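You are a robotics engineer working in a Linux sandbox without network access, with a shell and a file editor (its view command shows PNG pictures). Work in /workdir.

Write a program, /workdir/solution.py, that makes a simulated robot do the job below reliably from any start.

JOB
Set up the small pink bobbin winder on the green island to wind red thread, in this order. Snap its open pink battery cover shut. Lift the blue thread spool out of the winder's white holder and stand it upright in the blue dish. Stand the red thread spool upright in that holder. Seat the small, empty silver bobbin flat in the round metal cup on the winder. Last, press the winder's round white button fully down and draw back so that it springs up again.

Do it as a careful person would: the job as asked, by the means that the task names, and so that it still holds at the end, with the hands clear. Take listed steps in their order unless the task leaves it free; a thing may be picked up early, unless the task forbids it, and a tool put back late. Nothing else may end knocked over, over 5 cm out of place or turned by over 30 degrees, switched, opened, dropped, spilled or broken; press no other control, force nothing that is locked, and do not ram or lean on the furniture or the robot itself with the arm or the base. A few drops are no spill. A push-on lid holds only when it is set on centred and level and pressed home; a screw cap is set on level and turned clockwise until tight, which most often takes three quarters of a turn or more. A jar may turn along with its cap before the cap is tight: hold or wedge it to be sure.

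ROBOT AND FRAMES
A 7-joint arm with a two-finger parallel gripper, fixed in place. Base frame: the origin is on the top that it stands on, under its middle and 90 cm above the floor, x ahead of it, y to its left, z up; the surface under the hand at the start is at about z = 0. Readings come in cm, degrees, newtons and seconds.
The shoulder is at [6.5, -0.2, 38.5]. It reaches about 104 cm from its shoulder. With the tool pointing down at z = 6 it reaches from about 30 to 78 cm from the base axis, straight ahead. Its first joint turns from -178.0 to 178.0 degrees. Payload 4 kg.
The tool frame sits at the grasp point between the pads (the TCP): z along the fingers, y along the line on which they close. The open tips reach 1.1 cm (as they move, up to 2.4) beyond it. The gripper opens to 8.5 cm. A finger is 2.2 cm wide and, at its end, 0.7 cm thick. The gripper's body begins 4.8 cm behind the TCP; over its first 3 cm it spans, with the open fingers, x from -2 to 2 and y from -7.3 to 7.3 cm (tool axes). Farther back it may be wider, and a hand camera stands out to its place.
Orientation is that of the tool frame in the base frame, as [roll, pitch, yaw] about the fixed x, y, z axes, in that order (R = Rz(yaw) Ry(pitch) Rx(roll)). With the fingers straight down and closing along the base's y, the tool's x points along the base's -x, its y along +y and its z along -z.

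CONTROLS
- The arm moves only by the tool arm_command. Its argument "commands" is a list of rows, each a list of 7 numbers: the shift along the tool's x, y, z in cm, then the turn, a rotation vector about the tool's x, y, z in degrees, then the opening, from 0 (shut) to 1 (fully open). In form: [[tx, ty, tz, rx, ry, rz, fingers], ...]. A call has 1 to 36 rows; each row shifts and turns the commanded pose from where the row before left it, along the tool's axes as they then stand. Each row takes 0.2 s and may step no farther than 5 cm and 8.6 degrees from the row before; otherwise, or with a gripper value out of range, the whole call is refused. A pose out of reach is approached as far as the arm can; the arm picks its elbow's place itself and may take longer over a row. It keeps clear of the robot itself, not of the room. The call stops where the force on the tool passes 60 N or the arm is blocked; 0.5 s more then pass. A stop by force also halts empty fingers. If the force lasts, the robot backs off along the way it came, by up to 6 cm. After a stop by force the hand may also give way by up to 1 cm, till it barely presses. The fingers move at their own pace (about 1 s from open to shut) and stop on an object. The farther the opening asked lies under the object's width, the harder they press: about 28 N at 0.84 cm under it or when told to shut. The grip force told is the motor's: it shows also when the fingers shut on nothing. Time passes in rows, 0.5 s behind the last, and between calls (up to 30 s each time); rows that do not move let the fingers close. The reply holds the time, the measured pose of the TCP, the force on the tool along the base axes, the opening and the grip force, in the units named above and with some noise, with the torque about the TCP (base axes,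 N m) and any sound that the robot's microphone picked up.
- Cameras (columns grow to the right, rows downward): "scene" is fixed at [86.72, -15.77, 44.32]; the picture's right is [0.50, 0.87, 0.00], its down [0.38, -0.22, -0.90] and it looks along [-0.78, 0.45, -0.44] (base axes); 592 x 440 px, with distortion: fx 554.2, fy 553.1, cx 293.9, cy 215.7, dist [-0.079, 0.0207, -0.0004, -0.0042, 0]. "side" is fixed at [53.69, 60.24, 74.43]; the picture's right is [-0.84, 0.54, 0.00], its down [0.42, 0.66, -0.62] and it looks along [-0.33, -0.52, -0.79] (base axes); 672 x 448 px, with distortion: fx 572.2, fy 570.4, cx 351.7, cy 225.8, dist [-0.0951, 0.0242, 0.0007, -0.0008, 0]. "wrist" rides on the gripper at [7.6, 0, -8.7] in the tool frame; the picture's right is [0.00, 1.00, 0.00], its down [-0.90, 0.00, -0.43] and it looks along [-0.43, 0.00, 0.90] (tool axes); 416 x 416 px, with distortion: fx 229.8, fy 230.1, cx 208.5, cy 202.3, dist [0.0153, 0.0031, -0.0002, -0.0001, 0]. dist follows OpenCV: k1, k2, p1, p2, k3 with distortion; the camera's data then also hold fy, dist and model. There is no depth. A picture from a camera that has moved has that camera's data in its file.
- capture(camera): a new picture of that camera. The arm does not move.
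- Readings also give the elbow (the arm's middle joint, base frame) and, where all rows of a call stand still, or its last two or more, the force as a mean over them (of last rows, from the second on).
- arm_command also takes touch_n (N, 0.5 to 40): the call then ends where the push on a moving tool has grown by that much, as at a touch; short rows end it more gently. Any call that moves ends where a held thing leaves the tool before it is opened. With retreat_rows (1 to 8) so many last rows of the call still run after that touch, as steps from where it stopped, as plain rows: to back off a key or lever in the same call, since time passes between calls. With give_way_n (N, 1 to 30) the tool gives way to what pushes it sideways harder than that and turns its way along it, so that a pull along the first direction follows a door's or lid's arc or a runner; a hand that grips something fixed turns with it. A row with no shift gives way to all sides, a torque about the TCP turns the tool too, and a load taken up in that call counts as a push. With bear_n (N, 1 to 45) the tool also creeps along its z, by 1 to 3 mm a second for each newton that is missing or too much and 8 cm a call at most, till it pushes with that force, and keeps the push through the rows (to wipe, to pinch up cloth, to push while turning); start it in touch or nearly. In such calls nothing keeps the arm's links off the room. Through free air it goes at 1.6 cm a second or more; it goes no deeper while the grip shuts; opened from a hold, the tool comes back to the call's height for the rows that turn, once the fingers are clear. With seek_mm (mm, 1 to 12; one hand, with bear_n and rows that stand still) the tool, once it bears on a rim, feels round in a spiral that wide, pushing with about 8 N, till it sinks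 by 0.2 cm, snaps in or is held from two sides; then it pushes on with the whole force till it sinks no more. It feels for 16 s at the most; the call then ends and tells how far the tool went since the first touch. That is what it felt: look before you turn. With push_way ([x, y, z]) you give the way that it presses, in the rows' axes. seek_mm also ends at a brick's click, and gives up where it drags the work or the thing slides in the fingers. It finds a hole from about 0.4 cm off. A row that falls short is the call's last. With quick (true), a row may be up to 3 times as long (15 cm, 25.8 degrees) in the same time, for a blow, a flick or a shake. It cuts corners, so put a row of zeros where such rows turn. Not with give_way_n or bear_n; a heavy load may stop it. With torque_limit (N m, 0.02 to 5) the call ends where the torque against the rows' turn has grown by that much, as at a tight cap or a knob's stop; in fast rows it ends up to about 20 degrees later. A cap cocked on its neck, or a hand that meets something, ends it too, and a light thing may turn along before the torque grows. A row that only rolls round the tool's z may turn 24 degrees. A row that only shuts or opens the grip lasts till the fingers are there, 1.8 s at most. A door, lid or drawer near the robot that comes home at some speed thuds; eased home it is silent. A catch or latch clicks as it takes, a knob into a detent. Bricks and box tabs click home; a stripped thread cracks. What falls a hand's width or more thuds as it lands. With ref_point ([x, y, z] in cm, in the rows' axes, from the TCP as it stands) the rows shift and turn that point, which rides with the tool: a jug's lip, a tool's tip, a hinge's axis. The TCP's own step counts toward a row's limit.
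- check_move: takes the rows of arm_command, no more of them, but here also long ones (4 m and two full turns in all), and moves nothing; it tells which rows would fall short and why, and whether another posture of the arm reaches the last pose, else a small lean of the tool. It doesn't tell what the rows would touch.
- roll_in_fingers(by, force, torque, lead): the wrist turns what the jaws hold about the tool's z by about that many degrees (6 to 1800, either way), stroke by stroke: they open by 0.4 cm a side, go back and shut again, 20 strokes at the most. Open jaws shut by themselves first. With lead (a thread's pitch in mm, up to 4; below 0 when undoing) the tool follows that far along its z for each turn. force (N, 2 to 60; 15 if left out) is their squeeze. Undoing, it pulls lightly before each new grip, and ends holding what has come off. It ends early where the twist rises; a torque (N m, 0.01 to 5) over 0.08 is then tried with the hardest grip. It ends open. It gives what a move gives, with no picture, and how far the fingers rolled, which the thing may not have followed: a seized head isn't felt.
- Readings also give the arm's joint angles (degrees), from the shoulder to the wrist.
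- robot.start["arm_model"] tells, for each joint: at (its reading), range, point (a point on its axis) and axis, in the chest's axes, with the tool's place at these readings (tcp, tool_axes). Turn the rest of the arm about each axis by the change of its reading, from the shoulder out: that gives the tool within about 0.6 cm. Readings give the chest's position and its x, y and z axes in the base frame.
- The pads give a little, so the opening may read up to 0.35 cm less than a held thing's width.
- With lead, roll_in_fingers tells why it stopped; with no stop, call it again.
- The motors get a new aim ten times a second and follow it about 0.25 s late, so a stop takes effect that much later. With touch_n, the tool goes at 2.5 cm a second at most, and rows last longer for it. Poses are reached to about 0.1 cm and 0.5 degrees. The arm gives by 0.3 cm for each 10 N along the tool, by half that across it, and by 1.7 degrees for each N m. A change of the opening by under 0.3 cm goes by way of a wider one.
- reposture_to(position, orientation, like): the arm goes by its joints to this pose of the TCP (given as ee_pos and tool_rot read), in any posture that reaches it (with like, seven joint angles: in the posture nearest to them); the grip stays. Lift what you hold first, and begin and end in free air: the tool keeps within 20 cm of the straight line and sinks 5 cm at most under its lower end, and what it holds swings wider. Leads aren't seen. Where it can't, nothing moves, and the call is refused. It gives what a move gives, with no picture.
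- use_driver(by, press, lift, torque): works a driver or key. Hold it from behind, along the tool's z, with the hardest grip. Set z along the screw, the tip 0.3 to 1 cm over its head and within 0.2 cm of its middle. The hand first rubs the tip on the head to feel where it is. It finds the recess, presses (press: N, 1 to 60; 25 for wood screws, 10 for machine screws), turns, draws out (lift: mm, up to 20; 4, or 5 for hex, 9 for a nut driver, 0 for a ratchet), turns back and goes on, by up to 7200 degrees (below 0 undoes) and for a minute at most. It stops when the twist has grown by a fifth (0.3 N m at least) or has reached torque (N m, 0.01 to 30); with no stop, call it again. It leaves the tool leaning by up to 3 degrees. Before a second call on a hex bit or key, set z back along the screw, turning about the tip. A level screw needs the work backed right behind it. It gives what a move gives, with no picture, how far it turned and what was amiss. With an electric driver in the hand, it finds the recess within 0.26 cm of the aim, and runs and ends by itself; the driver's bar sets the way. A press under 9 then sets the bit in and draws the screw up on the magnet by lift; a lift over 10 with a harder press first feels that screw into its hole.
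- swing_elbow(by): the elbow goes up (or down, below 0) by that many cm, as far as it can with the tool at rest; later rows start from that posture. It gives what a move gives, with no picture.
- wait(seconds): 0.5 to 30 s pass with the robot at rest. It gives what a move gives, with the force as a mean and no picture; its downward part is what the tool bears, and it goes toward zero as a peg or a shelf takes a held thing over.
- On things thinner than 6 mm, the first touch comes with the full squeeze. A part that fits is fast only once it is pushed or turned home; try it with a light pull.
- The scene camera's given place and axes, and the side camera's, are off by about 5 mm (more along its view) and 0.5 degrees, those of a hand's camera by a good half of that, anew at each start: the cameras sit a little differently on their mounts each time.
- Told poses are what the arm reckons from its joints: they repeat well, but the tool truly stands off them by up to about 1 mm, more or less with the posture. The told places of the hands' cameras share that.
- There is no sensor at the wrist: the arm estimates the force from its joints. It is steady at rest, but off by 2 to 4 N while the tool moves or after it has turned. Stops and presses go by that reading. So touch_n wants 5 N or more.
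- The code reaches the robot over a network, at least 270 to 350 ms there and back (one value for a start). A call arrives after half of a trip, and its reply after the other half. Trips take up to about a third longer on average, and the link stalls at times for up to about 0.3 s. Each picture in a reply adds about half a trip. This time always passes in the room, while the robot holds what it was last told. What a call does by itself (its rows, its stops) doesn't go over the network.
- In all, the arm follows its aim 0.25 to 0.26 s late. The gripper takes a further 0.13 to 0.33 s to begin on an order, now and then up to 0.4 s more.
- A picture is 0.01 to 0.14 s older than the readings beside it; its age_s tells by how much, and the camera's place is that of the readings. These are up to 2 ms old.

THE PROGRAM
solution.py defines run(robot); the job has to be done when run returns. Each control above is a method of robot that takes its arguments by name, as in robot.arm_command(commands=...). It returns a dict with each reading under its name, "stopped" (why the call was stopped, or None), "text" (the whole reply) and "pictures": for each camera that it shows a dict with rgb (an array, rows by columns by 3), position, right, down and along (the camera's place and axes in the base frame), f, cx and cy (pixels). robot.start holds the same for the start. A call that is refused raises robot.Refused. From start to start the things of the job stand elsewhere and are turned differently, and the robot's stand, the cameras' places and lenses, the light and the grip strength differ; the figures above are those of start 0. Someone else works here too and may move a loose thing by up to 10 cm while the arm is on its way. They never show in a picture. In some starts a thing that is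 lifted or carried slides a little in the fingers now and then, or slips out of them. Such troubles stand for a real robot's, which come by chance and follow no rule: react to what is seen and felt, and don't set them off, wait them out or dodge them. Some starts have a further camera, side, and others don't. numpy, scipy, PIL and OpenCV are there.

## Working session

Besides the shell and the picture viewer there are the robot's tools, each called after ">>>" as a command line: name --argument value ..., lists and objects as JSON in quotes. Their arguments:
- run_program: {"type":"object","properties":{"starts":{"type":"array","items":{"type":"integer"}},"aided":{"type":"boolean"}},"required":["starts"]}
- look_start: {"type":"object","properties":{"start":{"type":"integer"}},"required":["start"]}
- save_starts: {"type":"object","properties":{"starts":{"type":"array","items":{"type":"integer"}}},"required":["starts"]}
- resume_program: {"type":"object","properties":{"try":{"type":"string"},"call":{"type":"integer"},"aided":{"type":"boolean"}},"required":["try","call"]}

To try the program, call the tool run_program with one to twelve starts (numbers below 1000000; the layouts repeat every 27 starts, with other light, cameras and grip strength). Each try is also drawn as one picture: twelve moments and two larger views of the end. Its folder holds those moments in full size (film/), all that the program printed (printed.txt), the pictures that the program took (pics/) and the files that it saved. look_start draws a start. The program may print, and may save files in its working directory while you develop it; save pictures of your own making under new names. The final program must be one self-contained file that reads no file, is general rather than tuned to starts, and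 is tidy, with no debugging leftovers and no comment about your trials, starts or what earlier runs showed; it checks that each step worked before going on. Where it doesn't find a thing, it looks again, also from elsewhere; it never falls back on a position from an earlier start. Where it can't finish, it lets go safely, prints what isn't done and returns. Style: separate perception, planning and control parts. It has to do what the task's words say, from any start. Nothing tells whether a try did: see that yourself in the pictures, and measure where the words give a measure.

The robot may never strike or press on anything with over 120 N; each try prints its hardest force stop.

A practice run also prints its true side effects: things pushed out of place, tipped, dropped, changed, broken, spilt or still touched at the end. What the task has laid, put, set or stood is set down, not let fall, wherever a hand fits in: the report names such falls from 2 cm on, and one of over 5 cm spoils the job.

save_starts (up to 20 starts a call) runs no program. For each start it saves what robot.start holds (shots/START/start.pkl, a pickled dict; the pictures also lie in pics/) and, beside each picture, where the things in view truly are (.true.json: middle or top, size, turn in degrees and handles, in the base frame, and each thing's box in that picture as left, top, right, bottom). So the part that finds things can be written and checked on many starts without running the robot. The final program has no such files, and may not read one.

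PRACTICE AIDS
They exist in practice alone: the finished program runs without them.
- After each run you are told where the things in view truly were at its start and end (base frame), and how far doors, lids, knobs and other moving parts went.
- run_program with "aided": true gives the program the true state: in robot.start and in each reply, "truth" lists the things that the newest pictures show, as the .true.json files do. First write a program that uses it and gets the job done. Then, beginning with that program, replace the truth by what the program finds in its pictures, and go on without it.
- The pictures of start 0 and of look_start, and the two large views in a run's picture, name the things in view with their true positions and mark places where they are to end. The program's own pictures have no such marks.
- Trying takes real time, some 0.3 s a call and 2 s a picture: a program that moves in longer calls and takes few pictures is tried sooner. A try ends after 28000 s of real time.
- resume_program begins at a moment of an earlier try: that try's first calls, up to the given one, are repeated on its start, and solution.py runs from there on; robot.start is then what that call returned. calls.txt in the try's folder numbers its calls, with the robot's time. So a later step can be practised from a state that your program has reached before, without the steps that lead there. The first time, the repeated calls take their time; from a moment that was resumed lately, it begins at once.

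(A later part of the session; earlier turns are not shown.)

```bash
cd /workdir && sed -n 1,330p src/p2_perception.py
```

```text
# ==================================================================== perception

class View:
    """A picture with its camera, its colour classes and the pixels that the fingers hide."""

    def __init__(self, picture, tool=None, opening=None):
        self.rgb = np.asarray(picture['rgb'], np.float32)
        self.told = (np.array(picture['position'], float),
                     np.array([picture['right'], picture['down'], picture['along']], float))
        self.position, self.axes = self.told
        self.matrix = np.array([[picture['f'], 0, picture['cx']],
                                [0, picture.get('fy', picture['f']), picture['cy']], [0, 0, 1.0]])
        self.distortion = np.array(picture.get('dist', np.zeros(5)), float)
        self.tool, self.opening = tool, opening
        self.hand = np.zeros(self.rgb.shape[:2], np.uint8)
        self.colours = colour_classes(self.rgb)

    @cached_property
    def oddness(self):
        """How far each pixel differs from the ground around it, from 0 to 1; shadows count little."""
        ground = cv2.medianBlur(self.rgb.astype(np.uint8), 61)
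        ratio = np.log((cv2.GaussianBlur(self.rgb, (0, 0), 0.8) + 20) / (ground + np.float32(20)))
        light = ratio.mean(axis=2)
        tint = np.linalg.norm(ratio - light[..., None], axis=2)
        return np.clip(np.hypot(light / np.where(light > 0, 0.25, 0.6), tint / 0.1) - 0.35, 0, 1).astype(np.float32)

    def remounted(self, mount):
        """The same view with the camera shifted and turned along its own axes."""
        view = copy.copy(self)
        position, axes = self.told
        view.position = position + mount[:3] @ axes
        view.axes = Rotation.from_rotvec(mount[3:], degrees=True).as_matrix() @ axes
        return view

    def mask_fingers(self):
        position, rotation = self.tool
        self.hand = self.shape(*[position + rotation.apply(h) for h in finger_hulls(self.opening)])
        return self

    def project(self, points):
        q = (np.asarray(points, float) - self.position) @ self.axes.T
        depth = np.maximum(q[..., 2], 0.3)
        x, y = np.clip(q[..., 0] / depth, -9, 9), np.clip(q[..., 1] / depth, -9, 9)
        k1, k2, p1, p2, k3 = self.distortion
        r2 = np.minimum(x * x + y * y, 2.0)
        gain = 1 + r2 * (k1 + r2 * (k2 + r2 * k3))
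        bent = np.stack([x * gain + 2 * p1 * x * y + p2 * (r2 + 2 * x * x),
                         y * gain + 2 * p2 * x * y + p1 * (r2 + 2 * y * y)], -1)
        return bent * np.diag(self.matrix)[:2] + self.matrix[:2, 2]

    def on_plane(self, pixel, z):
        """Where a pixel's ray meets the height z; very far off for a ray that doesn't."""
        flat = cv2.undistortPoints(np.array(pixel, float).reshape(1, 1, 2), self.matrix, self.distortion)
        ray = np.append(flat[0, 0], 1.0) @ self.axes
        return self.position + ray * (z - self.position[2]) / min(ray[2], -1e-3)

    def scale(self, point):
        """Pixels for each cm at a point."""
        return self.matrix[0, 0] / max((point - self.position) @ self.axes[2], 1.0)

    def shape(self, *hulls):
        """The pixels that these convex bodies cover."""
        mask = np.zeros(self.rgb.shape[:2], np.uint8)
        for hull in hulls:
            cv2.fillConvexPoly(mask, cv2.convexHull(np.round(self.project(hull)).astype(np.int32)), 1)
        return mask

    def shows(self, points):
        """Which points are in the picture and clear of the fingers."""
        return sample(self.hand, self.project(np.atleast_2d(points))[None], 1)[0] == 0

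    def share(self, colour, points):
        """The share of the visible ones among these points that have this colour."""
        seen = self.shows(points)
        return float(sample(self.colours[colour], self.project(points)[None])[0][seen].sum() / max(seen.sum(), 1))


def sample(image, pixels, outside=0):
    """The image's values at a table of pixel places."""
    return cv2.remap(image, pixels.astype(np.float32), None, cv2.INTER_LINEAR, borderValue=outside)


def colour_classes(rgb):
    """Masks of wood, pink, red, blue and glare. The wooden top, warmer than the floor, is the reference."""
    r, g, b = np.moveaxis(cv2.GaussianBlur(rgb, (0, 0), 0.8), -1, 0)
    total = r + g + b + 12.0
    pinkness, warmth = (r + b - 2 * g) / total, (r - b) / total
    likely = (total > 330) & (abs(pinkness + 0.025) < 0.04) & (warmth > 0.035) & (warmth < 0.22)
    usual = (-0.026, 0.1, 560.0)
    if likely.sum() > 2000:
        likely &= warmth > np.percentile(warmth[likely], 85) - 0.055
        usual = [np.median(channel[likely]) for channel in (pinkness, warmth, total)]
    pinkness, warmth, light = pinkness - usual[0], warmth - usual[1], total / usual[2]
    masks = dict(
        wood=(abs(pinkness) < 0.03) & (warmth > -0.055) & (warmth < 0.13) & (light > 0.25),
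        pink=(pinkness > 0.042) & (pinkness < 0.22) & (warmth > -0.11) & (warmth < 0.14) & (light > 0.4),
        red=(pinkness > 0.22) & (warmth > 0.14),
        blue=(warmth < -0.22) & (b > 25),
        glare=(r > 248) & (g > 240))
    return {name: mask.astype(np.uint8) for name, mask in masks.items()}


def blobs(view, mask, z, least, most):
    """Patches of a mask within the arm's reach: their middles at height z and areas in cm^2."""
    _, _, stats, middles = cv2.connectedComponentsWithStats(mask & (1 - view.hand))
    found = []
    for pixels, middle in zip(stats[1:, cv2.CC_STAT_AREA], middles[1:]):
        if pixels >= 6:
            point = view.on_plane(middle, z)
            area = pixels / view.scale(point) ** 2
            if least < area < most and within_reach(point):
                found.append((point, area))
    return sorted(found, key=lambda blob: -blob[1])


def within_reach(point):
    return 17 < apart(point, (0, 0)) < 88 and point[0] > -35


# ---- Outlines: points on a thing's edges, each with the contrast that falls off outward.

Outline = namedtuple('Outline', 'points tangents outward contrast visible')


def joined(*outlines):
    return Outline(*[np.concatenate(field) for field in zip(*outlines)])


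def circle(view, centre, axis, radius, contrast, half=None, count=32):
    """A circle, or its half that is 'near' to the camera or 'far' from it."""
    outward = spokes(axis, count)
    points = centre + radius * outward
    facing = np.sum(outward * unit(view.position - points), axis=1)
    visible = {None: np.ones(count, bool), 'near': facing > 0.03, 'far': facing < 0}[half]
    across = outward - axis if half == 'near' else outward
    return Outline(points, np.cross(axis, outward), across, np.tile(contrast, (count, 1)), visible)


def flank(view, start, end, radius, side, contrast, count):
    """The silhouette line of a rod on one of its sides."""
    along = unit(end - start)
    toward = np.cross(np.cross(along, view.position - start), along)
    across = unit(np.cross(along, toward))
    sine = min(radius / np.linalg.norm(toward), 1.0)
    outward = sine * unit(toward) + np.sqrt(1 - sine ** 2) * across * np.sign(across @ side)
    points = np.linspace(start, end, count) + radius * outward
    return Outline(points, *[np.tile(v, (count, 1)) for v in (along, outward, contrast)], np.ones(count, bool))


def without_hidden(view, outline, posts):
    """Drops the points behind upright cylinders, each given as foot, radius and height."""
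    rays = view.position - outline.points
    visible = outline.visible.copy()
    for foot, radius, height in posts:
        offset = foot - outline.points
        enter, leave = np.maximum(offset[:, 2] / rays[:, 2], 0), (offset[:, 2] + height) / rays[:, 2]
        nearest = np.sum(offset[:, :2] * rays[:, :2], axis=1) / (np.sum(rays[:, :2] ** 2, axis=1) + 1e-9)
        nearest = np.clip(nearest, enter, np.maximum(enter, leave))
        gap = np.linalg.norm((offset - nearest[:, None] * rays)[:, :2], axis=1)
        visible &= (leave <= enter) | (gap > radius)
    return outline._replace(visible=visible)


def winder_outline(view, winder, posts=()):
    sides = []
    for normal, along, depth, length in ((winder.u, winder.v, winder.HALF_U, winder.HALF_V),
                                         (winder.v, winder.u, winder.HALF_V, winder.HALF_U)):
        for outward in (normal, -normal):
            wall_seen = (view.position - winder.centre) @ outward > depth
            radius, z = (0.1, 0.1) if wall_seen else (winder.ROUNDING, winder.TOP - winder.ROUNDING)
            middle, half = winder.centre + (depth - radius) * outward + z * UP, (length - 1) * along
            sides.append(flank(view, middle - half, middle + half, radius, outward, PINK, int(3 * length)))
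    rim = at_height(winder.holder, winder.HOLDER_RIM)
    low = joined(*sides,
                 circle(view, rim, UP, 2.14, -PINK, 'far', 48),
                 circle(view, rim, UP, 1.7, -LIGHT, 'far', 48),
                 circle(view, winder.holder, UP, 2.14, -PINK, 'near', 48),
                 circle(view, at_height(winder.cup, winder.CUP_RIM), UP, 1.6, -PINK, count=48),
                 circle(view, at_height(winder.button, winder.TOP), UP, 1.29, -LIGHT, 'near'),
                 circle(view, at_height(winder.button, 3.9), UP, 1.29, -LIGHT, 'far'),
                 circle(view, winder.lamp, UP, 0.25, -LIGHT, count=10))
    cover = [(winder.at(2.7, winder.COVER_V + v, winder.TOP), 1.5, 1.8) for v in (-1.9, 0, 1.9)]
    low = without_hidden(view, low, cover + [(at_height(winder.button, 3.9), 1.15, 0.15)])
    return without_hidden(view, joined(low, circle(view, winder.button, UP, 1.05, LIGHT, 'far')), posts)


def dish_outline(view, centre, posts):
    return without_hidden(view, circle(view, at_height(centre, DISH_HEIGHT), UP, DISH_RADIUS, BLUE, count=72), posts)


def axis_toward(view, pose):
    return pose.axis if pose.axis @ (view.position - pose.centre) >= 0 else -pose.axis


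def part_outline(view, part, pose):
    axis = axis_toward(view, pose)
    top, foot = pose.centre + axis * part.height / 2, pose.centre - axis * part.height / 2
    if part.thread is None and not lies(pose):
        return joined(circle(view, top, axis, part.radius, ANY, count=40),
                      circle(view, foot + 0.2 * axis, axis, part.radius - 0.02, ANY, 'near', 20))
    if part.thread is None:
        behind = circle(view, foot + 0.05 * axis, axis, part.radius - 0.04, ANY, count=28)
        rays = view.position - behind.points
        passing = behind.points + rays * (part.height / np.maximum(rays @ axis, 1e-3))[:, None]
        side = np.cross(axis, view.position - pose.centre)
        return joined(circle(view, top - 0.05 * axis, axis, part.radius - 0.04, ANY, count=28),
                      behind._replace(visible=np.linalg.norm(passing - top, axis=1) > part.radius),
                      *[flank(view, foot + 0.2 * axis, pose.centre, 0.3, s * side, LIGHT, 4) for s in (-1, 1)])
    thread = RED if part.thread == 'red' else BLUE
    facing = axis @ unit(view.position - top)
    paper = top + 0.1 * axis
    label = joined(circle(view, paper, axis, 0.3, -LIGHT, count=20), circle(view, paper, axis, 1.285, YELLOW, 'near'))
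    side = np.cross(axis, view.position - pose.centre)
    flanks = joined(*[flank(view, foot + 0.5 * axis, top - 0.6 * axis, 1.29, s * side, thread, 12) for s in (-1, 1)])
    clear_of_flange = ((top - flanks.points) @ axis) * np.sqrt(1 - facing ** 2) > 0.9 * facing
    upper, lower = (0.36, 0.38) if lies(pose) else (0.24, 0.5)
    return joined(label._replace(visible=label.visible & (facing > 0.3 and not lies(pose))),
                  flanks._replace(visible=clear_of_flange),
                  circle(view, top - upper * axis, axis, 1.43, LIGHT, 'near'),
                  circle(view, foot + lower * axis, axis, 1.29, -LIGHT, 'near'))


def post_of(part, pose):
    """An upright cylinder that stands for a part where it hides other things."""
    return foot_of(part, pose), part.radius + 0.2, part.height


# ---- Matching outlines to pictures.

def image_normals(view, outline):
    pixels = view.project(outline.points)
    tangents = unit(view.project(outline.points + 0.02 * outline.tangents) - pixels)
    normals = tangents[:, ::-1] * (1, -1)
    outward = view.project(outline.points + 0.02 * outline.outward) - pixels
    return pixels, normals * np.sign(np.sum(normals * outward, axis=1, keepdims=True))


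def edge_strength(step, contrast):
    """The size of colour steps (points by places by colours) in each point's contrast."""
    return np.where(contrast.any(axis=1)[:, None], np.einsum('npc,nc->np', step, contrast),
                    np.linalg.norm(step, axis=2) / 1.7)


def nearest_edges(view, outline, reach):
    """Searches across the outline: the edges' places, normals and weights, and what is in sight."""
    pixels, normals = image_normals(view, outline)
    offsets = np.arange(-reach - 1.5, reach + 1.6, 0.5)
    lines = pixels[:, None] + offsets[:, None] * normals[:, None]
    along = (normals[:, ::-1] * (1, -1))[:, None]
    profile = sum(sample(view.rgb, lines + k * along) for k in (-1, 0, 1)) / 3
    strength = edge_strength(profile[:, :-4] - profile[:, 4:], outline.contrast)
    before, middle, after, offsets = strength[:, :-2], strength[:, 1:-1], strength[:, 2:], offsets[3:-3]
    peaks = middle * ((middle >= before) & (middle > after) & (middle > 8))
    best = np.arange(len(pixels)), np.argmax(peaks * np.exp(-0.5 * (offsets / reach) ** 2), axis=1)
    bend = np.minimum(before[best] - 2 * middle[best] + after[best], -1e-6)
    near_fingers = sample(view.hand, pixels[:, None] + np.array([[-2.0], [0.0], [2.0]]) * normals[:, None], 1)
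    in_sight = outline.visible & ~near_fingers.any(axis=1)
    weights = np.minimum(peaks[best] / 25, 1) * in_sight
    shift = np.where(weights > 0, offsets[best[1]] + 0.25 * (before[best] - after[best]) / bend, 0)
    return pixels + shift[:, None] * normals, normals, weights, in_sight


def fit(model, prior, spread, reaches=(4, 3, 2, 2), tolerance=1.0):
    """Robustly fits the values of model(values) -> [(view, outline), ...] to the pictures' edges.

    Gives the values and their support: the share of the outline that lies on an edge.
    """
    prior, stiffness = np.array(prior, float), np.array(spread, float) ** -2
    values = prior.copy()
    for reach in reaches:
        matches = [nearest_edges(view, outline, reach) for view, outline in model(values)]
        edges, normals, weights, in_sight = [np.concatenate(field) for field in zip(*matches)]

        def misses(at):
            pixels = np.concatenate([view.project(outline.points) for view, outline in model(at)])
            return np.sum(normals * (pixels - edges), axis=1)

        now = misses(values)
        slopes = np.stack([(misses(values + 1e-3 * e) - now) / 1e-3 for e in np.eye(len(values))], axis=1)
        slopes[np.abs(slopes).max(axis=1) > 300] = 0
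        change = np.zeros(len(values))
        for width in reach / np.array([2.0, 3.0, 4.0, 4.0, 4.0]):
            miss = now + slopes @ change
            trust = weights / (1 + (miss / width) ** 2) ** 2
            change -= np.linalg.solve((slopes.T * trust) @ slopes + np.diag(stiffness),
                                      slopes.T @ (trust * miss) + stiffness * (values + change - prior))
        values = values + change
    on_edge = (weights > 0) & (np.abs(now + slopes @ change) < tolerance)
    return values, float(on_edge.sum() / max(in_sight.sum(), 20))


def scan(view, outline, anchor, span):
    """Slides an outline over the picture by up to span cm: the best score and the anchor's place."""
    pixels, normals = [field[outline.visible] for field in image_normals(view, outline)]
    if len(pixels) < 8:
        return 0.0, anchor
    reach = span * view.scale(anchor)
    steps = np.linspace(-reach, reach, min(2 * int(reach / 1.2) + 1, 61))
    shifts = np.stack(np.meshgrid(steps, steps), -1).reshape(1, -1, 2)
    gap = max(1.3, 0.8 * reach / 30) * normals[:, None]
    places = pixels[:, None] + shifts
    step = sample(view.rgb, places - gap) - sample(view.rgb, places + gap)
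    in_sight = (sample(view.hand, places - gap, 1) | sample(view.hand, places + gap, 1)) == 0
    votes = np.clip(edge_strength(step, outline.contrast[outline.visible]) / 25, -0.5, 1) * in_sight
    scores = votes.sum(axis=0) / np.maximum(in_sight.sum(axis=0), 0.7 * len(pixels))
    best = int(np.argmax(scores))
    return float(scores[best]), view.on_plane(view.project(anchor) + shifts[0, best], anchor[2])


# ---- What a picture shows of a thing: a score from 0 to 1, a place, and the thing as fitted.

Sighting = namedtuple('Sighting', 'score place thing')


def best_first(sightings):
    return sorted(sightings, key=lambda sighting: -sighting.score)


def wood_around(view, place, radius):
    return view.share('wood', at_height(place, 0) + radius * spokes(UP, 24))


# ---- The winder.

def winder_sightings(view):
    mask = cv2.morphologyEx(view.colours['pink'], cv2.MORPH_OPEN, np.ones((3, 3), np.uint8))
    found = []
    for hint, _ in blobs(view, mask, 2.8, 12, 220)[:4]:
        trials = []
        for yaw in range(0, 360, 6):
```

```bash
cd /workdir && sed -n 331,600p src/p2_perception.py
```

```text
            score, place = scan(view, winder_outline(view, Winder(*hint[:2], yaw)), at_height(hint, Winder.TOP), 4.0)
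            trials.append((score, *place[:2], yaw))
        fits = [refit_winder(view, Winder(*trial[1:]), loose=True) for trial in sorted(trials)[-4:]]
        winder, support = max(fits, key=lambda result: result[1])
        top = np.array([winder.at(u, v, Winder.TOP) for u in range(-4, 5) for v in range(-7, 8)])
        score = support * min(view.share('pink', top) / 0.45, 1) * min(wood_around(view, winder.centre, 13) / 0.4, 1)
        found.append(Sighting(score, winder.centre, winder))
    return best_first(found)


def refit_winder(view, winder, posts=(), loose=False):
    spread, reaches = ((2, 2, 6), (6, 4, 3, 2, 2)) if loose else ((0.3, 0.3, 0.3), (4, 2, 2))
    pose, support = fit(lambda x: [(view, winder_outline(view, Winder(*x), posts))], winder.pose, spread, reaches)
    return Winder(*pose), support


def calibrate(views, winder):
    """The wrist camera's true seat on its mount, from views of the winder from several sides."""
    def model(x):
        guess, seated = Winder(*x[:3]), [view.remounted(x[3:]) for view in views]
        spool = post_of(BLUE_SPOOL, standing(BLUE_SPOOL, guess.holder))
        return [(view, winder_outline(view, guess, [spool])) for view in seated]

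    values, support = fit(model, [*winder.pose, 0, 0, 0, 0, 0, 0], (3, 3, 5, 0.4, 0.4, 0.6, 0.4, 0.4, 0.4),
                          (14, 10, 7, 5, 3, 2, 2))
    return Winder(*values[:3]), values[3:], support


def cover_looks_shut(view, winder):
    """Seen from the side that it shuts toward, the cover hides the dark battery bay."""
    bay = np.array([winder.at(u, winder.COVER_V + v, winder.COVER_TOP)
                    for u in np.linspace(2.0, 3.6, 5) for v in np.linspace(-2.4, 2.4, 9)])
    return view.share('pink', bay) > 0.9


def lamp_is_lit(view, winder):
    around = winder.lamp + 0.6 * spokes(UP, 8)
    light = sample(view.rgb, view.project(np.vstack([winder.lamp, around]))[None])[0] @ LIGHT
    return light[0] > 0.7 * np.median(light[1:])


# ---- The dish.

def dish_body(centre):
    rim = at_height(centre, DISH_HEIGHT) + (DISH_RADIUS + 0.4) * spokes(UP, 24)
    return np.vstack([rim, at_height(centre, 0) + (DISH_RADIUS - 1.0) * spokes(UP, 24)])


def dish_sightings(view, posts=()):
    found = []
    for hint, _ in blobs(view, view.colours['blue'], 2.5, 12, 170)[:3]:
        place = at_height(hint, DISH_HEIGHT)
        for span in (5.0, 1.5):
            _, place = scan(view, dish_outline(view, place, posts), place, span)
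        xy, support = fit(lambda x: [(view, dish_outline(view, x, posts))], place[:2], (2, 2), (6, 5, 4), 3.0)
        wall = without_hidden(view, circle(view, at_height(xy, DISH_HEIGHT), UP, DISH_RADIUS - 0.7, ANY), posts)
        wall = wall.points[wall.visible]
        score = support * view.share('blue', wall) * min(view.shows(wall).sum() / 14, 1)
        score *= min(wood_around(view, xy, DISH_RADIUS + 2) / 0.3, 1)
        found.append(Sighting(score, at_height(xy, DISH_FLOOR), at_height(xy, DISH_FLOOR)))
    return best_first(found)


# ---- Spools and bobbin.

def fit_part(views, part, pose, spread, reaches=(4, 3, 2, 2), posts=()):
    """Refines a pose; spread tells how unsure its place (level and upward) and its tilt are."""
    turns = spokes(pose.axis, 4)[:2]

    def posed(x):
        return Pose(pose.centre + x[:3], Rotation.from_rotvec(x[3:] @ turns, degrees=True).apply(pose.axis))

    def model(x):
        return [(view, without_hidden(view, part_outline(view, part, posed(x)), posts)) for view in views]

    level, upward, tilt = spread
    values, support = fit(model, np.zeros(5), (level, level, upward, tilt, tilt), reaches)
    return posed(values), support


def fit_held(view, part, held):
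    """A held part's pose in the tool frame. It can slide down and swivel between the pads."""
    ways = np.array([[1.0, 0, 0], [0, 1.0, 0], view.tool[1].inv().apply(-UP)])

    def posed(x):
        return Pose(held.centre + x[:3] @ ways, Rotation.from_euler('y', x[3], degrees=True).apply(held.axis))

    def model(x):
        return [(view, part_outline(view, part, from_frame(view.tool, posed(x))))]

    values, support = fit(model, np.zeros(4), (0.1, 0.05, 0.02, 1.0), (2, 2))
    if values[0] > 0.07:    # A slide down looks much the same as a shift toward the camera.
        values, support = fit(model, (0, 0, 1.3 * values[0], 0), (0.02, 0.05, 0.3, 1.0), (2, 2))
    if support < 0.55:
        trials = [fit(model, (0, 0, sunk, swivel), (0.05, 0.05, 0.3, 6.0), (5, 3, 2, 2))
                  for sunk in np.arange(-0.25, 0.45 * part.height, 0.25) for swivel in (0, -10, 10)]
        slid = max(trials, key=lambda trial: trial[1])
        if slid[1] > support + 0.15:
            values, support = slid
    return posed(values), support


def spot_hints(view, ground):
    """Places where a spot of about the bobbin's size stands out from a ground of given colours."""
    odd = view.oddness * (1 - view.hand)
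    ground = np.max([view.colours[name] for name in ground], axis=0).astype(np.float32)
    found = []
    for size in (7, 11, 15, 21, 29):
        wide = (2 * size + 5, 2 * size + 5)
        spot = (cv2.blur(odd, (size, size)) - 1.3 * cv2.blur(odd, wide)) * (cv2.blur(ground, wide) > 0.55)
        for row, column in np.argwhere((spot > 0.1) & (spot == ndimage.maximum_filter(spot, size))):
            point = view.on_plane((column, row), 0.8)
            if within_reach(point) and 1.1 < size / view.scale(point) < 2.3:
                found.append((spot[row, column], point))
    hints = []
    for _, point in sorted(found, key=lambda spot: -spot[0]):
        if all(apart(point, other) > 1.5 for other in hints):
            hints.append(point)
    return hints


def not_a_flat_disc(view, point):
    """Near 0 where a flat disc, wider than the bobbin, explains the spot at a point; else 1."""
    def rim(xy):
        return circle(view, at_height(xy, 0.3), UP, 1.4, ANY, count=40)

    place = view.on_plane(view.project(point), 0.3)
    _, place = scan(view, rim(place), place, 1.8)
    xy, support = fit(lambda x: [(view, rim(x))], place[:2], (0.5, 0.5), (2, 2))
    inner = sample(view.oddness, view.project(at_height(xy, 0.3) + 1.15 * spokes(UP, 24))[None])
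    return 1 - min(ramp(support * np.mean(inner > 0.3), 0.5, 0.75), 0.9)


def smudge_score(view, point):
    """From afar, a bobbin on its side is a small, dark and mottled spot on a clean ground."""
    grid = np.stack(np.meshgrid(*[np.linspace(-2.6, 2.6, 27)] * 2), -1)
    pixels, radius = view.project(point) + grid * view.scale(point), np.linalg.norm(grid, axis=2)
    light, in_sight = np.log(sample(view.rgb, pixels) @ LIGHT + 20), sample(view.hand, pixels, 1) == 0
    core, ring = radius < 1.05, (radius > 1.9) & (radius < 2.6) & in_sight
    if ring.sum() < 120 or not in_sight[radius < 1.5].all():
        return 0.0
    ground = np.median(light[ring])
    clean = (light > ground - 0.3) & (sum(sample(view.colours[c], pixels) for c in ('wood', 'pink', 'blue')) > 0)
    darkest, dark, brightest = np.percentile(light[core], (10, 20, 97))
    alone = ramp(clean[ring].mean(), 0.5, 0.9) * ramp(np.mean(light[ring] < ground - 0.6), 0.07, 0.01)
    mottled = ramp(brightest - darkest, 0.35, 0.6) * (1 - float(sample(view.colours['red'], pixels)[core].mean()))
    return alone * mottled * ramp(ground - dark, 0.3, 0.55) * ramp(ground - dark, 1.2, 0.95)


def looks_right(view, part, pose):
    """How well the colours in and around a pose suit the part, from 0 to 1."""
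    def mean(values, mask):
        return float(values[mask > 0].sum() / max(mask.sum(), 1))

    body = view.shape(body_of(part, pose)) & ~view.hand
    around = view.shape(body_of(part, pose, 0.6)) & ~view.shape(body_of(part, pose, 0.2)) & ~view.hand
    if part.thread is None:
        inside, outside = mean(view.oddness, body), mean(view.oddness, around)
        return float(np.clip((inside - outside) / 0.55, 0, 1)) * (1 - outside)
    axis = axis_toward(view, pose)
    flange = view.shape(body_of(part._replace(height=0.3), Pose(pose.centre + (part.height / 2 - 0.15) * axis, axis)))
    thread = view.shape(body_of(part._replace(radius=1.2, height=part.height - 1.0), pose)) & ~flange & ~view.hand
    depth = cv2.distanceTransform(thread, cv2.DIST_L2, 3)
    core = (depth > min(2.0, 0.6 * depth.max())).astype(np.uint8)
    colour, red = view.colours[part.thread], view.colours['red']
    return min(mean(colour, core) / 0.6, 1.0) * (1 - mean(colour, flange) ** 2) * (1 - mean(red, around))


def follow_part(view, part, pose, span=1.8, by_colour=True):
    """A sighting of a part that is turned as in pose, at its height and within span of its place."""
    _, centre = scan(view, part_outline(view, part, pose), pose.centre, span)
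    pose, support = fit_part([view], part, pose._replace(centre=centre), (0.5, 0.01, 0.1), (2, 2))
    score = support * looks_right(view, part, pose) if by_colour else support
    if part.thread is None and by_colour and score > 0.2 and pose.centre[2] < 1.1:
        score *= not_a_flat_disc(view, pose.centre)
    return Sighting(float(score), pose.centre, pose)


def sight_part(view, part, hint, floor, may_lie, span=1.8):
    """The best sighting near a hint of a part that stands on a floor, or maybe lies on it."""
    def resting(height, axis):
        return Pose(view.on_plane(view.project(hint), floor + height), axis)

    found = [follow_part(view, part, resting(part.height / 2, UP), span)]
    if may_lie and part.thread:
        lying = max((resting(part.radius, heading(yaw)) for yaw in range(0, 180, 10)),
                    key=lambda pose: scan(view, part_outline(view, part, pose), pose.centre, span)[0])
        found.append(follow_part(view, part, lying, span))
    elif may_lie:
        lying = resting(part.radius, heading(0))
        trust = 0.85 if floor < Winder.TOP else 0.55    # The winder has spots of its own.
        found.append(Sighting(trust * smudge_score(view, lying.centre), lying.centre, lying))
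    return best_first(found)[0]


def part_sightings(view, part, winder, dish, fallen):
    """Sightings of a part upright on the table or, if it has fallen, anywhere and anyhow."""
    if part.thread is None:
        hints = spot_hints(view, ('wood', 'pink', 'blue'))[:18] if fallen else spot_hints(view, ('wood',))[:8]
    else:
        colour = view.colours[part.thread]
        if dish is not None and part.thread == 'blue':
            colour = colour & ~view.shape(dish_body(dish))
        hints = [point for point, _ in blobs(view, colour, 2.2, 0.3, 16)[:5]]
    found = []
    for hint in hints:
        on_top = view.on_plane(view.project(hint), Winder.TOP + part.radius)
        if winder.covers(on_top):
            if fallen and (part.thread or min(apart(on_top, p) for p in (winder.button, winder.holder)) > 1.6):
                found.append(sight_part(view, part, hint, Winder.TOP, True))
        elif dish is not None and apart(hint, dish) < DISH_RADIUS:
            if fallen:
                found.append(sight_part(view, part, hint, DISH_FLOOR, True))
        elif wood_around(view, hint, 3.0) > 0.3:
            found.append(sight_part(view, part, hint, 0.0, fallen))
    if fallen and dish is not None and part.thread == 'blue' and view.shows(dish).all():
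        found.append(sight_part(view, part, dish + 2 * UP, DISH_FLOOR, True, 4.0))
    return best_first(found)


def crossing(origins, points):
    """The point nearest to the rays from origins through points, and how far it is off them."""
    squares = [np.eye(3) - np.outer(ray, ray) for ray in unit(np.array(points) - origins)]
    point = np.linalg.solve(np.sum(squares, axis=0) + 1e-6 * np.eye(3), sum(s @ o for s, o in zip(squares, origins)))
    return point, max(np.linalg.norm(s @ (point - o)) for s, o in zip(squares, origins))


def locate_part(views, part, place, span):
    """A part's pose, however it leans or lies, from views from different sides; and its support."""
    axes = [UP] + [np.cos(np.radians(tilt)) * UP + np.sin(np.radians(tilt)) * heading(yaw)
                   for tilt, step, end in ((22, 45, 360), (45, 30, 360), (68, 24, 360), (90, 12, 180))
                   for yaw in range(0, end, step)]
    trials = []
    for axis in axes:
        scores, points = zip(*[scan(view, part_outline(view, part, Pose(place, axis)), place, span) for view in views])
        centre, off = crossing([view.position for view in views], points)
        trials.append((np.mean(scores) - 0.4 * off - max(0.4 - centre[2], 0), Pose(centre, axis)))
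    trials.sort(key=lambda trial: -trial[0])
    fits = [fit_part(views, part, pose, (0.5, 0.5, 12.0), (3, 2, 2)) for _, pose in trials[:5]]
    pose, support = max(fits, key=lambda result: result[1])
    way_up = label_side(views, part, pose) if part.thread and lies(pose) else pose.axis[2]
    return pose._replace(axis=pose.axis if way_up >= 0 else -pose.axis), support


def label_side(views, part, pose):
    """Positive if a lying spool's axis points to its top, which has a yellow label; its foot is white."""
    evidence = 0.0
    for view in views:
        axis = axis_toward(view, pose)
        end = pose.centre + axis * part.height / 2
        face = sample(view.rgb, view.project(end + 0.8 * spokes(axis, 12))[None])[0].mean(axis=0)
        wood = np.median(view.rgb[view.colours['wood'] > 0], axis=0)
        yellowness = face @ YELLOW / (face @ LIGHT + 1) - wood @ YELLOW / (wood @ LIGHT + 1)
        evidence += yellowness * max(axis @ unit(view.position - end) - 0.1, 0.0) * (axis @ pose.axis)
    return evidence


def is_seated(views, part, seat, play):
    """Whether a part stands straight and all the way down in a seat. Of the bobbin in its metal cup,
    only the near edge of the top stands out, against the dark gap under it."""
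    def outline(view, xy):
        if part.thread:
            return part_outline(view, part, standing(part, at_height(xy, seat[2])))
        return circle(view, at_height(xy, seat[2] + part.height), UP, part.radius, LIGHT, 'near', 48)

    xy, support = fit(lambda x: [(view, outline(view, x)) for view in views], seat[:2], (play, play), (3, 2, 2))
    print('seat', part.name, round(support, 2), (xy - seat[:2]).round(2))
    return support > 0.58 and apart(xy, seat) < play + 0.15
```

```bash
cd /workdir && cat src/p3_planning.py
```

```text
# ====================================================================== planning

# A pose of the hand: the fingers point down, the camera is on the side of yaw, and lean tips
# the hand over toward the camera's side.
Hand = namedtuple('Hand', 'position yaw lean')
Option = namedtuple('Option', 'hand cost')

LOOK_HEIGHT = 29.0
NEAR_HEIGHT = 14.5              # clears the winder and all that is on it
CLOSE_HEIGHT = 12.0             # the same, for the empty hand
CARRY_HEIGHT = 9.6              # of a carried part's foot
MOST_LEAN = 40.0
FINGER_ROOM = 2.3               # how much wider than a part the fingers come down round it
YAW_SWING = 150.0               # to either side of the middle of the wrist's range
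WRIST_BACK = 31.0               # from the TCP to the middle of the wrist
WRIST_ROOM = 26.5               # from the shoulder to the wrist; at 24.3 the elbow is bent to its stop


def rotation_of(hand):
    return Rotation.from_euler('xyz', [180.0, hand.lean, hand.yaw], degrees=True)


def tool_of(hand):
    return hand.position, rotation_of(hand)


def raised(hand, by):
    return hand._replace(position=hand.position + by * UP)


def camera_place(hand):
    return hand.position + rotation_of(hand).apply([7.6, 0.0, -8.7])


def middle_yaw(point):
    """The yaw at which the last joint is in the middle of its range, with the elbow out to the left."""
    return bearing(point - SHOULDER) - float(np.clip(128 - 1.45 * apart(point, SHOULDER), 20, 100))


def wrist_yaw(yaw, point):
    """The yaw counted so that the wrist gets there within its range, and by how much it doesn't."""
    turn = wrap(yaw - middle_yaw(point))
    return middle_yaw(point) + turn, max(abs(turn) - YAW_SWING, 0.0)


def from_shoulder(hand):
    return hand.position - WRIST_BACK * rotation_of(hand).apply(UP) - SHOULDER


def cramp(hand):
    """How much too near the shoulder the wrist passes as the hand comes down to a pose."""
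    wrist = from_shoulder(hand)
    return max(np.sqrt(max(WRIST_ROOM ** 2 - max(wrist[2], 0.0) ** 2, 0.0)) - apart(wrist, (0, 0)), 0.0)


def eased(hand, allowed=0.0):
    """The pose moved outward till it is no more cramped than allowed."""
    outward = unit(at_height(from_shoulder(hand), 0))
    return hand._replace(position=hand.position + max(cramp(hand) - allowed, 0.0) * outward)


def near_look(place, yaw, back):
    """A pose for a close look at something on the winder, about as asked."""
    yaw = middle_yaw(place) + np.clip(yaw - middle_yaw(place), 10 - YAW_SWING, YAW_SWING - 10)
    return eased(Hand(at_height(place, NEAR_HEIGHT) + back * heading(yaw), yaw, 0.0))


def hand_points(opening):
    """Points all over the fingers, the gripper, its camera and the wrist, in the tool frame."""
    def block(xs, ys, zs):
        return corners(*[np.linspace(a, b, int(abs(b - a) / 1.5) + 2) for a, b in (xs, ys, zs)])

    tip, y, links = tip_reach(opening), opening / 2, 5.3 + 0.24 * opening
    side = np.vstack([block((-1.1, 1.1), (y, y + 0.8), (tip, tip - 1.0)),
                      block((-1.1, 1.1), (y, y + 1.7), (tip - 1.5, tip - 4.0)),
                      block((-1.5, 1.5), (y, y + 3.5), (tip - 4.5, -3.5)),
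                      block((-1.9, 1.9), (0.5, links), (-4.5, -9.0))])
    return np.vstack([side, side * (1, -1, 1),
                      block((-5.3, -3.0), (-1.8, 1.8), (-8.0, -12.3)),
                      block((5.5, 10.0), (-1.5, 1.5), (-7.8, -12.0)),
                      block((4.0, 8.6), (-4.5, 4.5), (-13.8, -16.0)),
                      *[radius * spokes(UP, 16) - z * UP for radius, z in ((3.8, 9.5), (3.8, 12), (4.6, 14.5), (4.8, 19))]])


class Space:
    """The room over the table. A cell counts as taken until the table has been seen through it."""
    CORNER, SHAPE = np.array([-45.0, -100.0, 0.8]), (150, 200, 22)
    LOW = 5

    def __init__(self):
        self.cells = self.CORNER + np.stack(np.indices(self.SHAPE, dtype=np.float32), -1)
        self.floor = self.cells[:, :, 0] * (1, 1, 0)
        self.taken = np.ones(self.SHAPE, bool)
        self.wood, self.seen, self.table, self.top = np.zeros((4, *self.SHAPE[:2]), bool)
        self.maps = None

    def note_table(self, view):
        """The table is the largest stretch of wood near the robot; top also holds what stands on it.
        What the wrist camera has seen counts before what the fixed cameras show."""
        pixels = view.project(self.floor)
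        wood = sample(cv2.erode(view.colours['wood'] & ~view.hand, np.ones((5, 5), np.uint8)), pixels) > 0
        if view.tool is None:
            self.wood |= wood & ~self.seen
        else:
            in_view = sample(view.hand | cv2.dilate(view.colours['glare'], np.ones((5, 5), np.uint8)), pixels, 1) == 0
            self.wood = wood | self.wood & (self.seen | ~in_view)
            self.seen |= in_view
        patches, _ = ndimage.label(ndimage.binary_opening(self.wood, iterations=2))
        sizes = np.bincount(patches[np.linalg.norm(self.floor, axis=2) < 70], minlength=2)
        self.table = patches == 1 + np.argmax(sizes[1:])
        top = np.zeros(self.SHAPE[:2], np.uint8)
        if self.table.any():
            cv2.fillConvexPoly(top, cv2.convexHull(np.argwhere(self.table)[:, ::-1].astype(np.int32)), 1)
        self.top = ndimage.binary_dilation(top, iterations=2)
        self.maps = None

    def carve(self, view, low_things=()):
        """Frees the cells in front of the table, and those above things that are known to be low."""
        wood = cv2.morphologyEx(view.colours['wood'], cv2.MORPH_CLOSE, np.ones((3, 3), np.uint8))
        free_from = 99 * (1 - wood)
        _, patches, stats, _ = cv2.connectedComponentsWithStats(1 - wood | view.hand)
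        small = stats[:, cv2.CC_STAT_AREA] < (5.0 * view.matrix[0, 0] / view.position[2]) ** 2
        small[np.concatenate([patches[0], patches[-1], patches[:, 0], patches[:, -1]])] = False
        free_from[small[patches]] = 6
        for hull, height in low_things:
            covered = view.shape(hull) > 0
            free_from[covered] = np.minimum(free_from[covered], height)
        free_from[view.hand > 0] = 99
        free_from = cv2.dilate(free_from, np.ones((5, 5), np.uint8))
        pixels = view.project(self.cells.reshape(self.SHAPE[0], -1, 3))
        self.taken &= self.cells[..., 2] < sample(free_from, pixels, 99).reshape(self.SHAPE)
        self.note_table(view)

    def forget_all_but_table(self):
        self.taken[:] = True
        self.maps = None

    def forget_loose_things(self):
        self.taken[:, :, :self.LOW] = True
        self.maps = None

    def lookup(self, name, points):
        if self.maps is None:
            self.maps = self.distance_maps()
        index = np.atleast_2d(points) - self.CORNER
        index[:, 2] = np.floor(index[:, 2])
        return ndimage.map_coordinates(self.maps[name], index.T, order=1, mode='nearest')

    def distance_maps(self):
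        """Level distances, negative inside: to what may be in the way, to what stands on the table,
        to the bare table and to its top as a whole."""
        def distances(masks):
            def depth(mask):
                return cv2.distanceTransform(mask.astype(np.uint8), cv2.DIST_L2, 5)
            return np.dstack([np.clip(np.where(m, 0.5 - depth(m), depth(~m) - 0.5), -99, 99) for m in masks])

        solid = np.logical_or.accumulate(self.taken[:, :, ::-1], axis=2)[:, :, ::-1]
        layers = [*np.moveaxis(solid, 2, 0), np.zeros(self.SHAPE[:2], bool)]
        own_column = np.linalg.norm(self.floor - (3, 0, 0), axis=2) < 12
        inside = ndimage.binary_erosion(self.top, iterations=4)
        return dict(anything=distances(layer | own_column for layer in layers),
                    standing=distances(layer & inside | own_column for layer in layers),
                    table=distances([self.table]), top=distances([self.top]))

    def is_on_table(self, point):
        return self.lookup('top', point)[0] < 3

    def doubts(self, place):
        """Some of the cells over the table round a place that count as taken."""
        near = self.top & (np.linalg.norm(self.floor - at_height(place, 0), axis=2) < 12)
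        return self.cells[self.taken & near[..., None]][::7]

    def testable(self, cells, camera):
        """The share of these cells that a camera would see against the bare table."""
        behind = camera + (cells - camera) * camera[2] / (camera[2] - cells[:, 2:])
        return float(np.sum(self.lookup('table', behind) < 0) / max(len(cells), 20))

    def clearance(self, hand, points, name='anything', above=-np.inf):
        """The level room round those of the hand's points that are above a height."""
        points = hand.position + rotation_of(hand).apply(points)
        return float(self.lookup(name, points[points[:, 2] > above]).min(initial=99))


def between(start, goal, share):
    return Hand(*[a + share * (b - a) for a, b in zip(start, goal)])


def route(start, goal, height):
    """Hand poses from over start to over goal at one height. They pass outside the robot's stand,
    and turn in the middle of the way."""
    nearest = min(30.0, *[apart(hand.position, (0, 0)) for hand in (start, goal)])
    allowed = max(cramp(hand._replace(position=at_height(hand.position, height))) for hand in (start, goal))
    count = int(max(apart(start.position, goal.position) / 2.5, abs(goal.yaw - start.yaw) / 5.7,
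                    abs(goal.lean - start.lean) / 4)) + 2
    poses = []
    for share in np.linspace(0, 1, count):
        position = between(start, goal, share).position
        position = position * max(nearest / apart(position, (0, 0)), 1.0)
        turned = between(start, goal, np.clip((share - 0.15) / 0.7, 0, 1))
        poses.append(eased(turned._replace(position=at_height(position, height)), allowed))
    return poses


def tightest(space, poses, points):
    """The pose on a route that is shortest of room, and by how much. Less will do near its ends."""
    rooms = np.array([space.clearance(raised(hand, -1.2), points) for hand in poses])
    needed = np.full(len(poses), 1.2)
    for end in (0, -1):
        away = np.array([apart(hand.position, poses[end].position) for hand in poses])
        needed = np.minimum(needed, max(rooms[end], -1.5) - 0.1 + 0.3 * away)
    worst = int(np.argmax(needed - rooms))
    return poses[worst], (needed - rooms)[worst]


def plan_travel(space, start, goal, points):
    """The lowest route that is known to be clear; the map's things all end below LOOK_HEIGHT."""
    height = max(start.position[2], goal.position[2])
    while height < LOOK_HEIGHT and tightest(space, route(start, goal, height), points)[1] > 0:
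        height = min(height + 1.5, LOOK_HEIGHT)
    return route(start, goal, height)


def elbow_rise(start, goal):
    """Roughly how far the elbow goes up by itself as the hand moves."""
    turn = goal.yaw - start.yaw - wrap(bearing(goal.position - SHOULDER) - bearing(start.position - SHOULDER))
    stretch = apart(goal.position, SHOULDER) - apart(start.position, SHOULDER)
    return 0.1 * turn + 0.65 * (goal.position[2] - start.position[2]) - 0.25 * stretch + 0.15 * (goal.lean - start.lean)


def legs(start, hands):
    """Splits a way into stretches over each of which the elbow rises or sinks only a little."""
    stretches = [[]]
    for a, b in zip([start] + hands, hands):
        count = int(abs(elbow_rise(a, b)) / 4) + 1
        for hand in [between(a, b, k / count) for k in range(1, count + 1)]:
            if stretches[-1] and abs(elbow_rise(start, hand)) > 11:
                start = stretches[-1][-1]
                stretches.append([])
            stretches[-1].append(hand)
    return stretches


def plan_looks(space, place, current, earlier, ahead=False):
    """High poses that show a place, best first: over the open table, from a new side, and so that
    they show whether there is room round the place."""
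    points, doubts = hand_points(FULL_OPENING)[::5], space.doubts(place)
    options = []
    for yaw in range(0, 360, 20):
        for back in ((-3, 3) if ahead else (4, 10, 16)):
            position = at_height(place, LOOK_HEIGHT) + back * heading(yaw)
            wrist, beyond = wrist_yaw(yaw, position)
            hand = Hand(position, wrist, 0.0)
            spread = hand.position + rotation_of(hand).apply(points)
            camera = camera_place(hand)
            cost = (beyond + 0.3 * abs(back) + 0.008 * abs(wrist - current.yaw)
                    + 3 * max(space.lookup('table', spread).max() - 5, 0)
                    + 3 * max(4 - space.lookup('anything', spread).min(), 0)
                    + 2 * max(apart(position, (0, 0)) - 72, 28 - apart(position, (0, 0)), 0)
                    + 0.5 * sum(max(22 - apart(camera, other), 0) for other in earlier)
                    - (16 * space.testable(doubts, camera) if earlier else 0))
            options.append((cost, hand))
    return [hand for _, hand in sorted(options, key=lambda option: option[0])]


def close_look_options(place, earlier):
    """Poses that show a place from nearby, each from a side that is as new as can be."""
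    hands = [eased(Hand(at_height(place, CLOSE_HEIGHT) + back * heading(yaw), yaw, 0.0))
             for yaw in range(0, 360, 20) for back in (2, -4)]
    return [Option(hand, 0.3 * abs((hand.position - place) @ heading(hand.yaw) - 2)
                   + sum(max(14 - apart(camera_place(hand), other), 0) for other in earlier)) for hand in hands]


def next_unsearched(space, searched, middle):
    """The stretch of table ahead of the robot and nearest to middle that no look was aimed at, or None."""
    cells = [cell for cell in space.floor[ndimage.binary_erosion(space.table, iterations=3)][::7]
             if 28 < apart(cell, (0, 0)) < 72 and cell[0] > -5 and all(apart(cell, s) > 16 for s in searched)]
    return min(cells, key=lambda cell: apart(cell, middle), default=None)


def alike(a, b):
    return apart(a.position, b.position) < 3 and abs(wrap(a.yaw - b.yaw)) < 25 and abs(a.lean - b.lean) < 5


def burden(space, hand, points, above=-np.inf):
    """A cost for a pose that is tight or near the arm's limits, and the room that it leaves."""
    sections = np.digitize(points[:, 2], (-7.5, -3.0))
    rooms = np.array([space.clearance(hand, points[sections == k], 'standing', above) for k in range(3)])
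    seen_room = np.clip(space.clearance(hand, points, 'anything', above), -1.0, 2.5)
    wrist_room = space.lookup('standing', at_height(SHOULDER + from_shoulder(hand), 20.0))[0]
    tightness = (6 * np.maximum(1.5 - rooms, 0).sum() - 2 * seen_room - 0.5 * min(rooms.min(), 5.0)
                 + np.clip(7 - wrist_room, 0, 8) * abs(hand.lean) / MOST_LEAN)
    wrist, beyond = wrist_yaw(hand.yaw, hand.position)
    return tightness + beyond + 3 * cramp(hand) + 0.01 * abs(wrist - middle_yaw(hand.position)), rooms.min()


def rank_by_room(space, options, points, current, above, bumps):
    """Options for the hand, best first, each with the room that it leaves."""
    ranked = []
    for hand, cost in options:
        hand = hand._replace(yaw=wrist_yaw(hand.yaw, hand.position)[0])
        extra, room = burden(space, hand, points, above)
        extra += 15 * sum(alike(hand, bump) for bump in bumps) + 0.004 * abs(hand.yaw - current.yaw)
        ranked.append((cost + extra, hand, room))
    return [(hand, room) for _, hand, room in sorted(ranked, key=lambda entry: entry[0])]


def grasp_at(part, pose, yaw, lean):
    """The hand that has a part between its pads, with the tips clear of what the part rests on.
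    A leaning hand takes the low bobbin with the pads' lower corners."""
    hand = Hand(np.zeros(3), yaw, lean)
    across, _, way = rotation_of(hand).as_matrix().T
    if lies(pose):
        tips = pose.centre + (part.pinch if part.thread else 0.0) * pose.axis + max(part.bite, 0.7) * way
    else:
        slanted = min(part.bite, 0.55)
        tips = pose.centre + (part.pinch - part.bite + slanted) * pose.axis + slanted * way
        if part.thread is None:
            tips = tips - min(lean / 25, 0.5) * across
    corner = tips[2] - 1.1 * abs(across[2])
    short = max(body_of(part, pose)[:, 2].min() + (0.3 if lies(pose) else 0.5) - corner, 0.0)
    return hand._replace(position=tips - (tip_reach(2 * part.radius) - short / way[2]) * way)


def ways_at_winder(hand_for, yaw, leans):
    """The poses hand_for(yaw, lean), best first: near this yaw and upright, unless that cramps the arm."""
    def cost(hand):
        wrist, beyond = wrist_yaw(hand.yaw, hand.position)
        return beyond + abs(wrist - hand.yaw) + 0.02 * abs(hand.yaw - yaw) + 0.25 * hand.lean + 2 * cramp(hand)

    return sorted((hand_for(yaw + turn, lean) for lean in leans for turn in range(-120, 121, 30)), key=cost)


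def grasp_options(part, pose, least_lean=0.0):
    """Ways to take a part: from any side if it stands, else across its axis. A lying one is best
    taken with the hand leaning back toward its top, so that it can be righted."""
    toward_top = bearing(pose.axis)
    if tilt_of(pose) < 10:
        leans = (0.0, 10.0, 20.0, 28.0, 35.0) if part.thread else (0.0, 10.0, 18.0, 25.0)
        ways = [(yaw, lean, 0.25 * lean) for lean in leans if lean >= least_lean for yaw in range(0, 360, 15)]
    elif lies(pose):
        ways = [(toward_top + turn, MOST_LEAN - part.topple, 0.0) for turn in ((180,) if part.thread else (0, 180))]
        ways += [(toward_top + turn, 0.0, 28.0) for turn in (0, 180)]
    else:
        ways = [(toward_top + turn, 0.0, 0.0) for turn in (0, 180)]
    return [Option(grasp_at(part, pose, yaw, lean), cost) for yaw, lean, cost in ways]


def top_chosen(part, pose, yaw):
    """Either end of the bobbin will do as its top: for a lying one, that which this hand can turn up."""
    flip = part.thread is None and lies(pose) and pose.axis @ heading(yaw) > 0
    return pose._replace(axis=-pose.axis) if flip else pose


def held_in(tool, pose):
    """A part's pose in the tool frame once the pads have centred it."""
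    centre, axis = into_frame(tool, pose)
    return Pose(centre * (1, 0, 1), unit(axis * (1, 0, 1)))


def upright_lean(held):
    """The lean at which a held part is upright."""
    return float(np.degrees(np.arctan2(-held.axis[0], -held.axis[2])))


def placing(part, held, point, yaw, lean=None):
    """The hand that sets a held part down on a point: upright, unless a lean is given."""
    hand = Hand(np.zeros(3), yaw, upright_lean(held) if lean is None else lean)
    pose = from_frame(tool_of(hand), held)
    return hand._replace(position=point - at_height(pose.centre, body_of(part, pose)[:, 2].min()))


def feeling_pattern(yaw, play):
    """Offsets at which to try a seat; the camera is least sure along its own direction."""
    steps = ((0, 0), (0, 0), (1, 0), (-1, 0), (0, 1), (0, -1), (2, 0), (-2, 0))
    return [play * (along * heading(yaw) + across * heading(yaw + 90)) for along, across in steps]


def aside_options(space, part, held, current, points):
    """Ways to put a held part on open table nearby: on its end if the hand can lean that far,
    else so that it lies well for the next grasp."""
    def option(spot, yaw):
        hand = placing(part, held, spot, yaw, lean if can_stand else current.lean)
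        next_grasps = [] if can_stand else grasp_options(part, from_frame(tool_of(hand), held))
        ahead = min((way.cost + burden(space, way.hand, points)[0] for way in next_grasps), default=0.0)
        return Option(hand, cost_of(spot) + ahead)

    def cost_of(spot):
        return 0.08 * apart(spot, current.position) - min(space.lookup('anything', spot)[0], 9.0)

    lean = float(np.clip(upright_lean(held), -50.0, MOST_LEAN))
    can_stand = abs(upright_lean(held) - lean) < 100 - part.topple
    spots = [spot for spot in space.floor[::4, ::4].reshape(-1, 3)
             if spot[0] > 0 and 27 < apart(spot, SHOULDER) < 60 and space.lookup('anything', spot)[0] > 2.5]
    return [option(spot, yaw) for spot in sorted(spots, key=cost_of)[:24] for yaw in range(0, 360, 30)]
```

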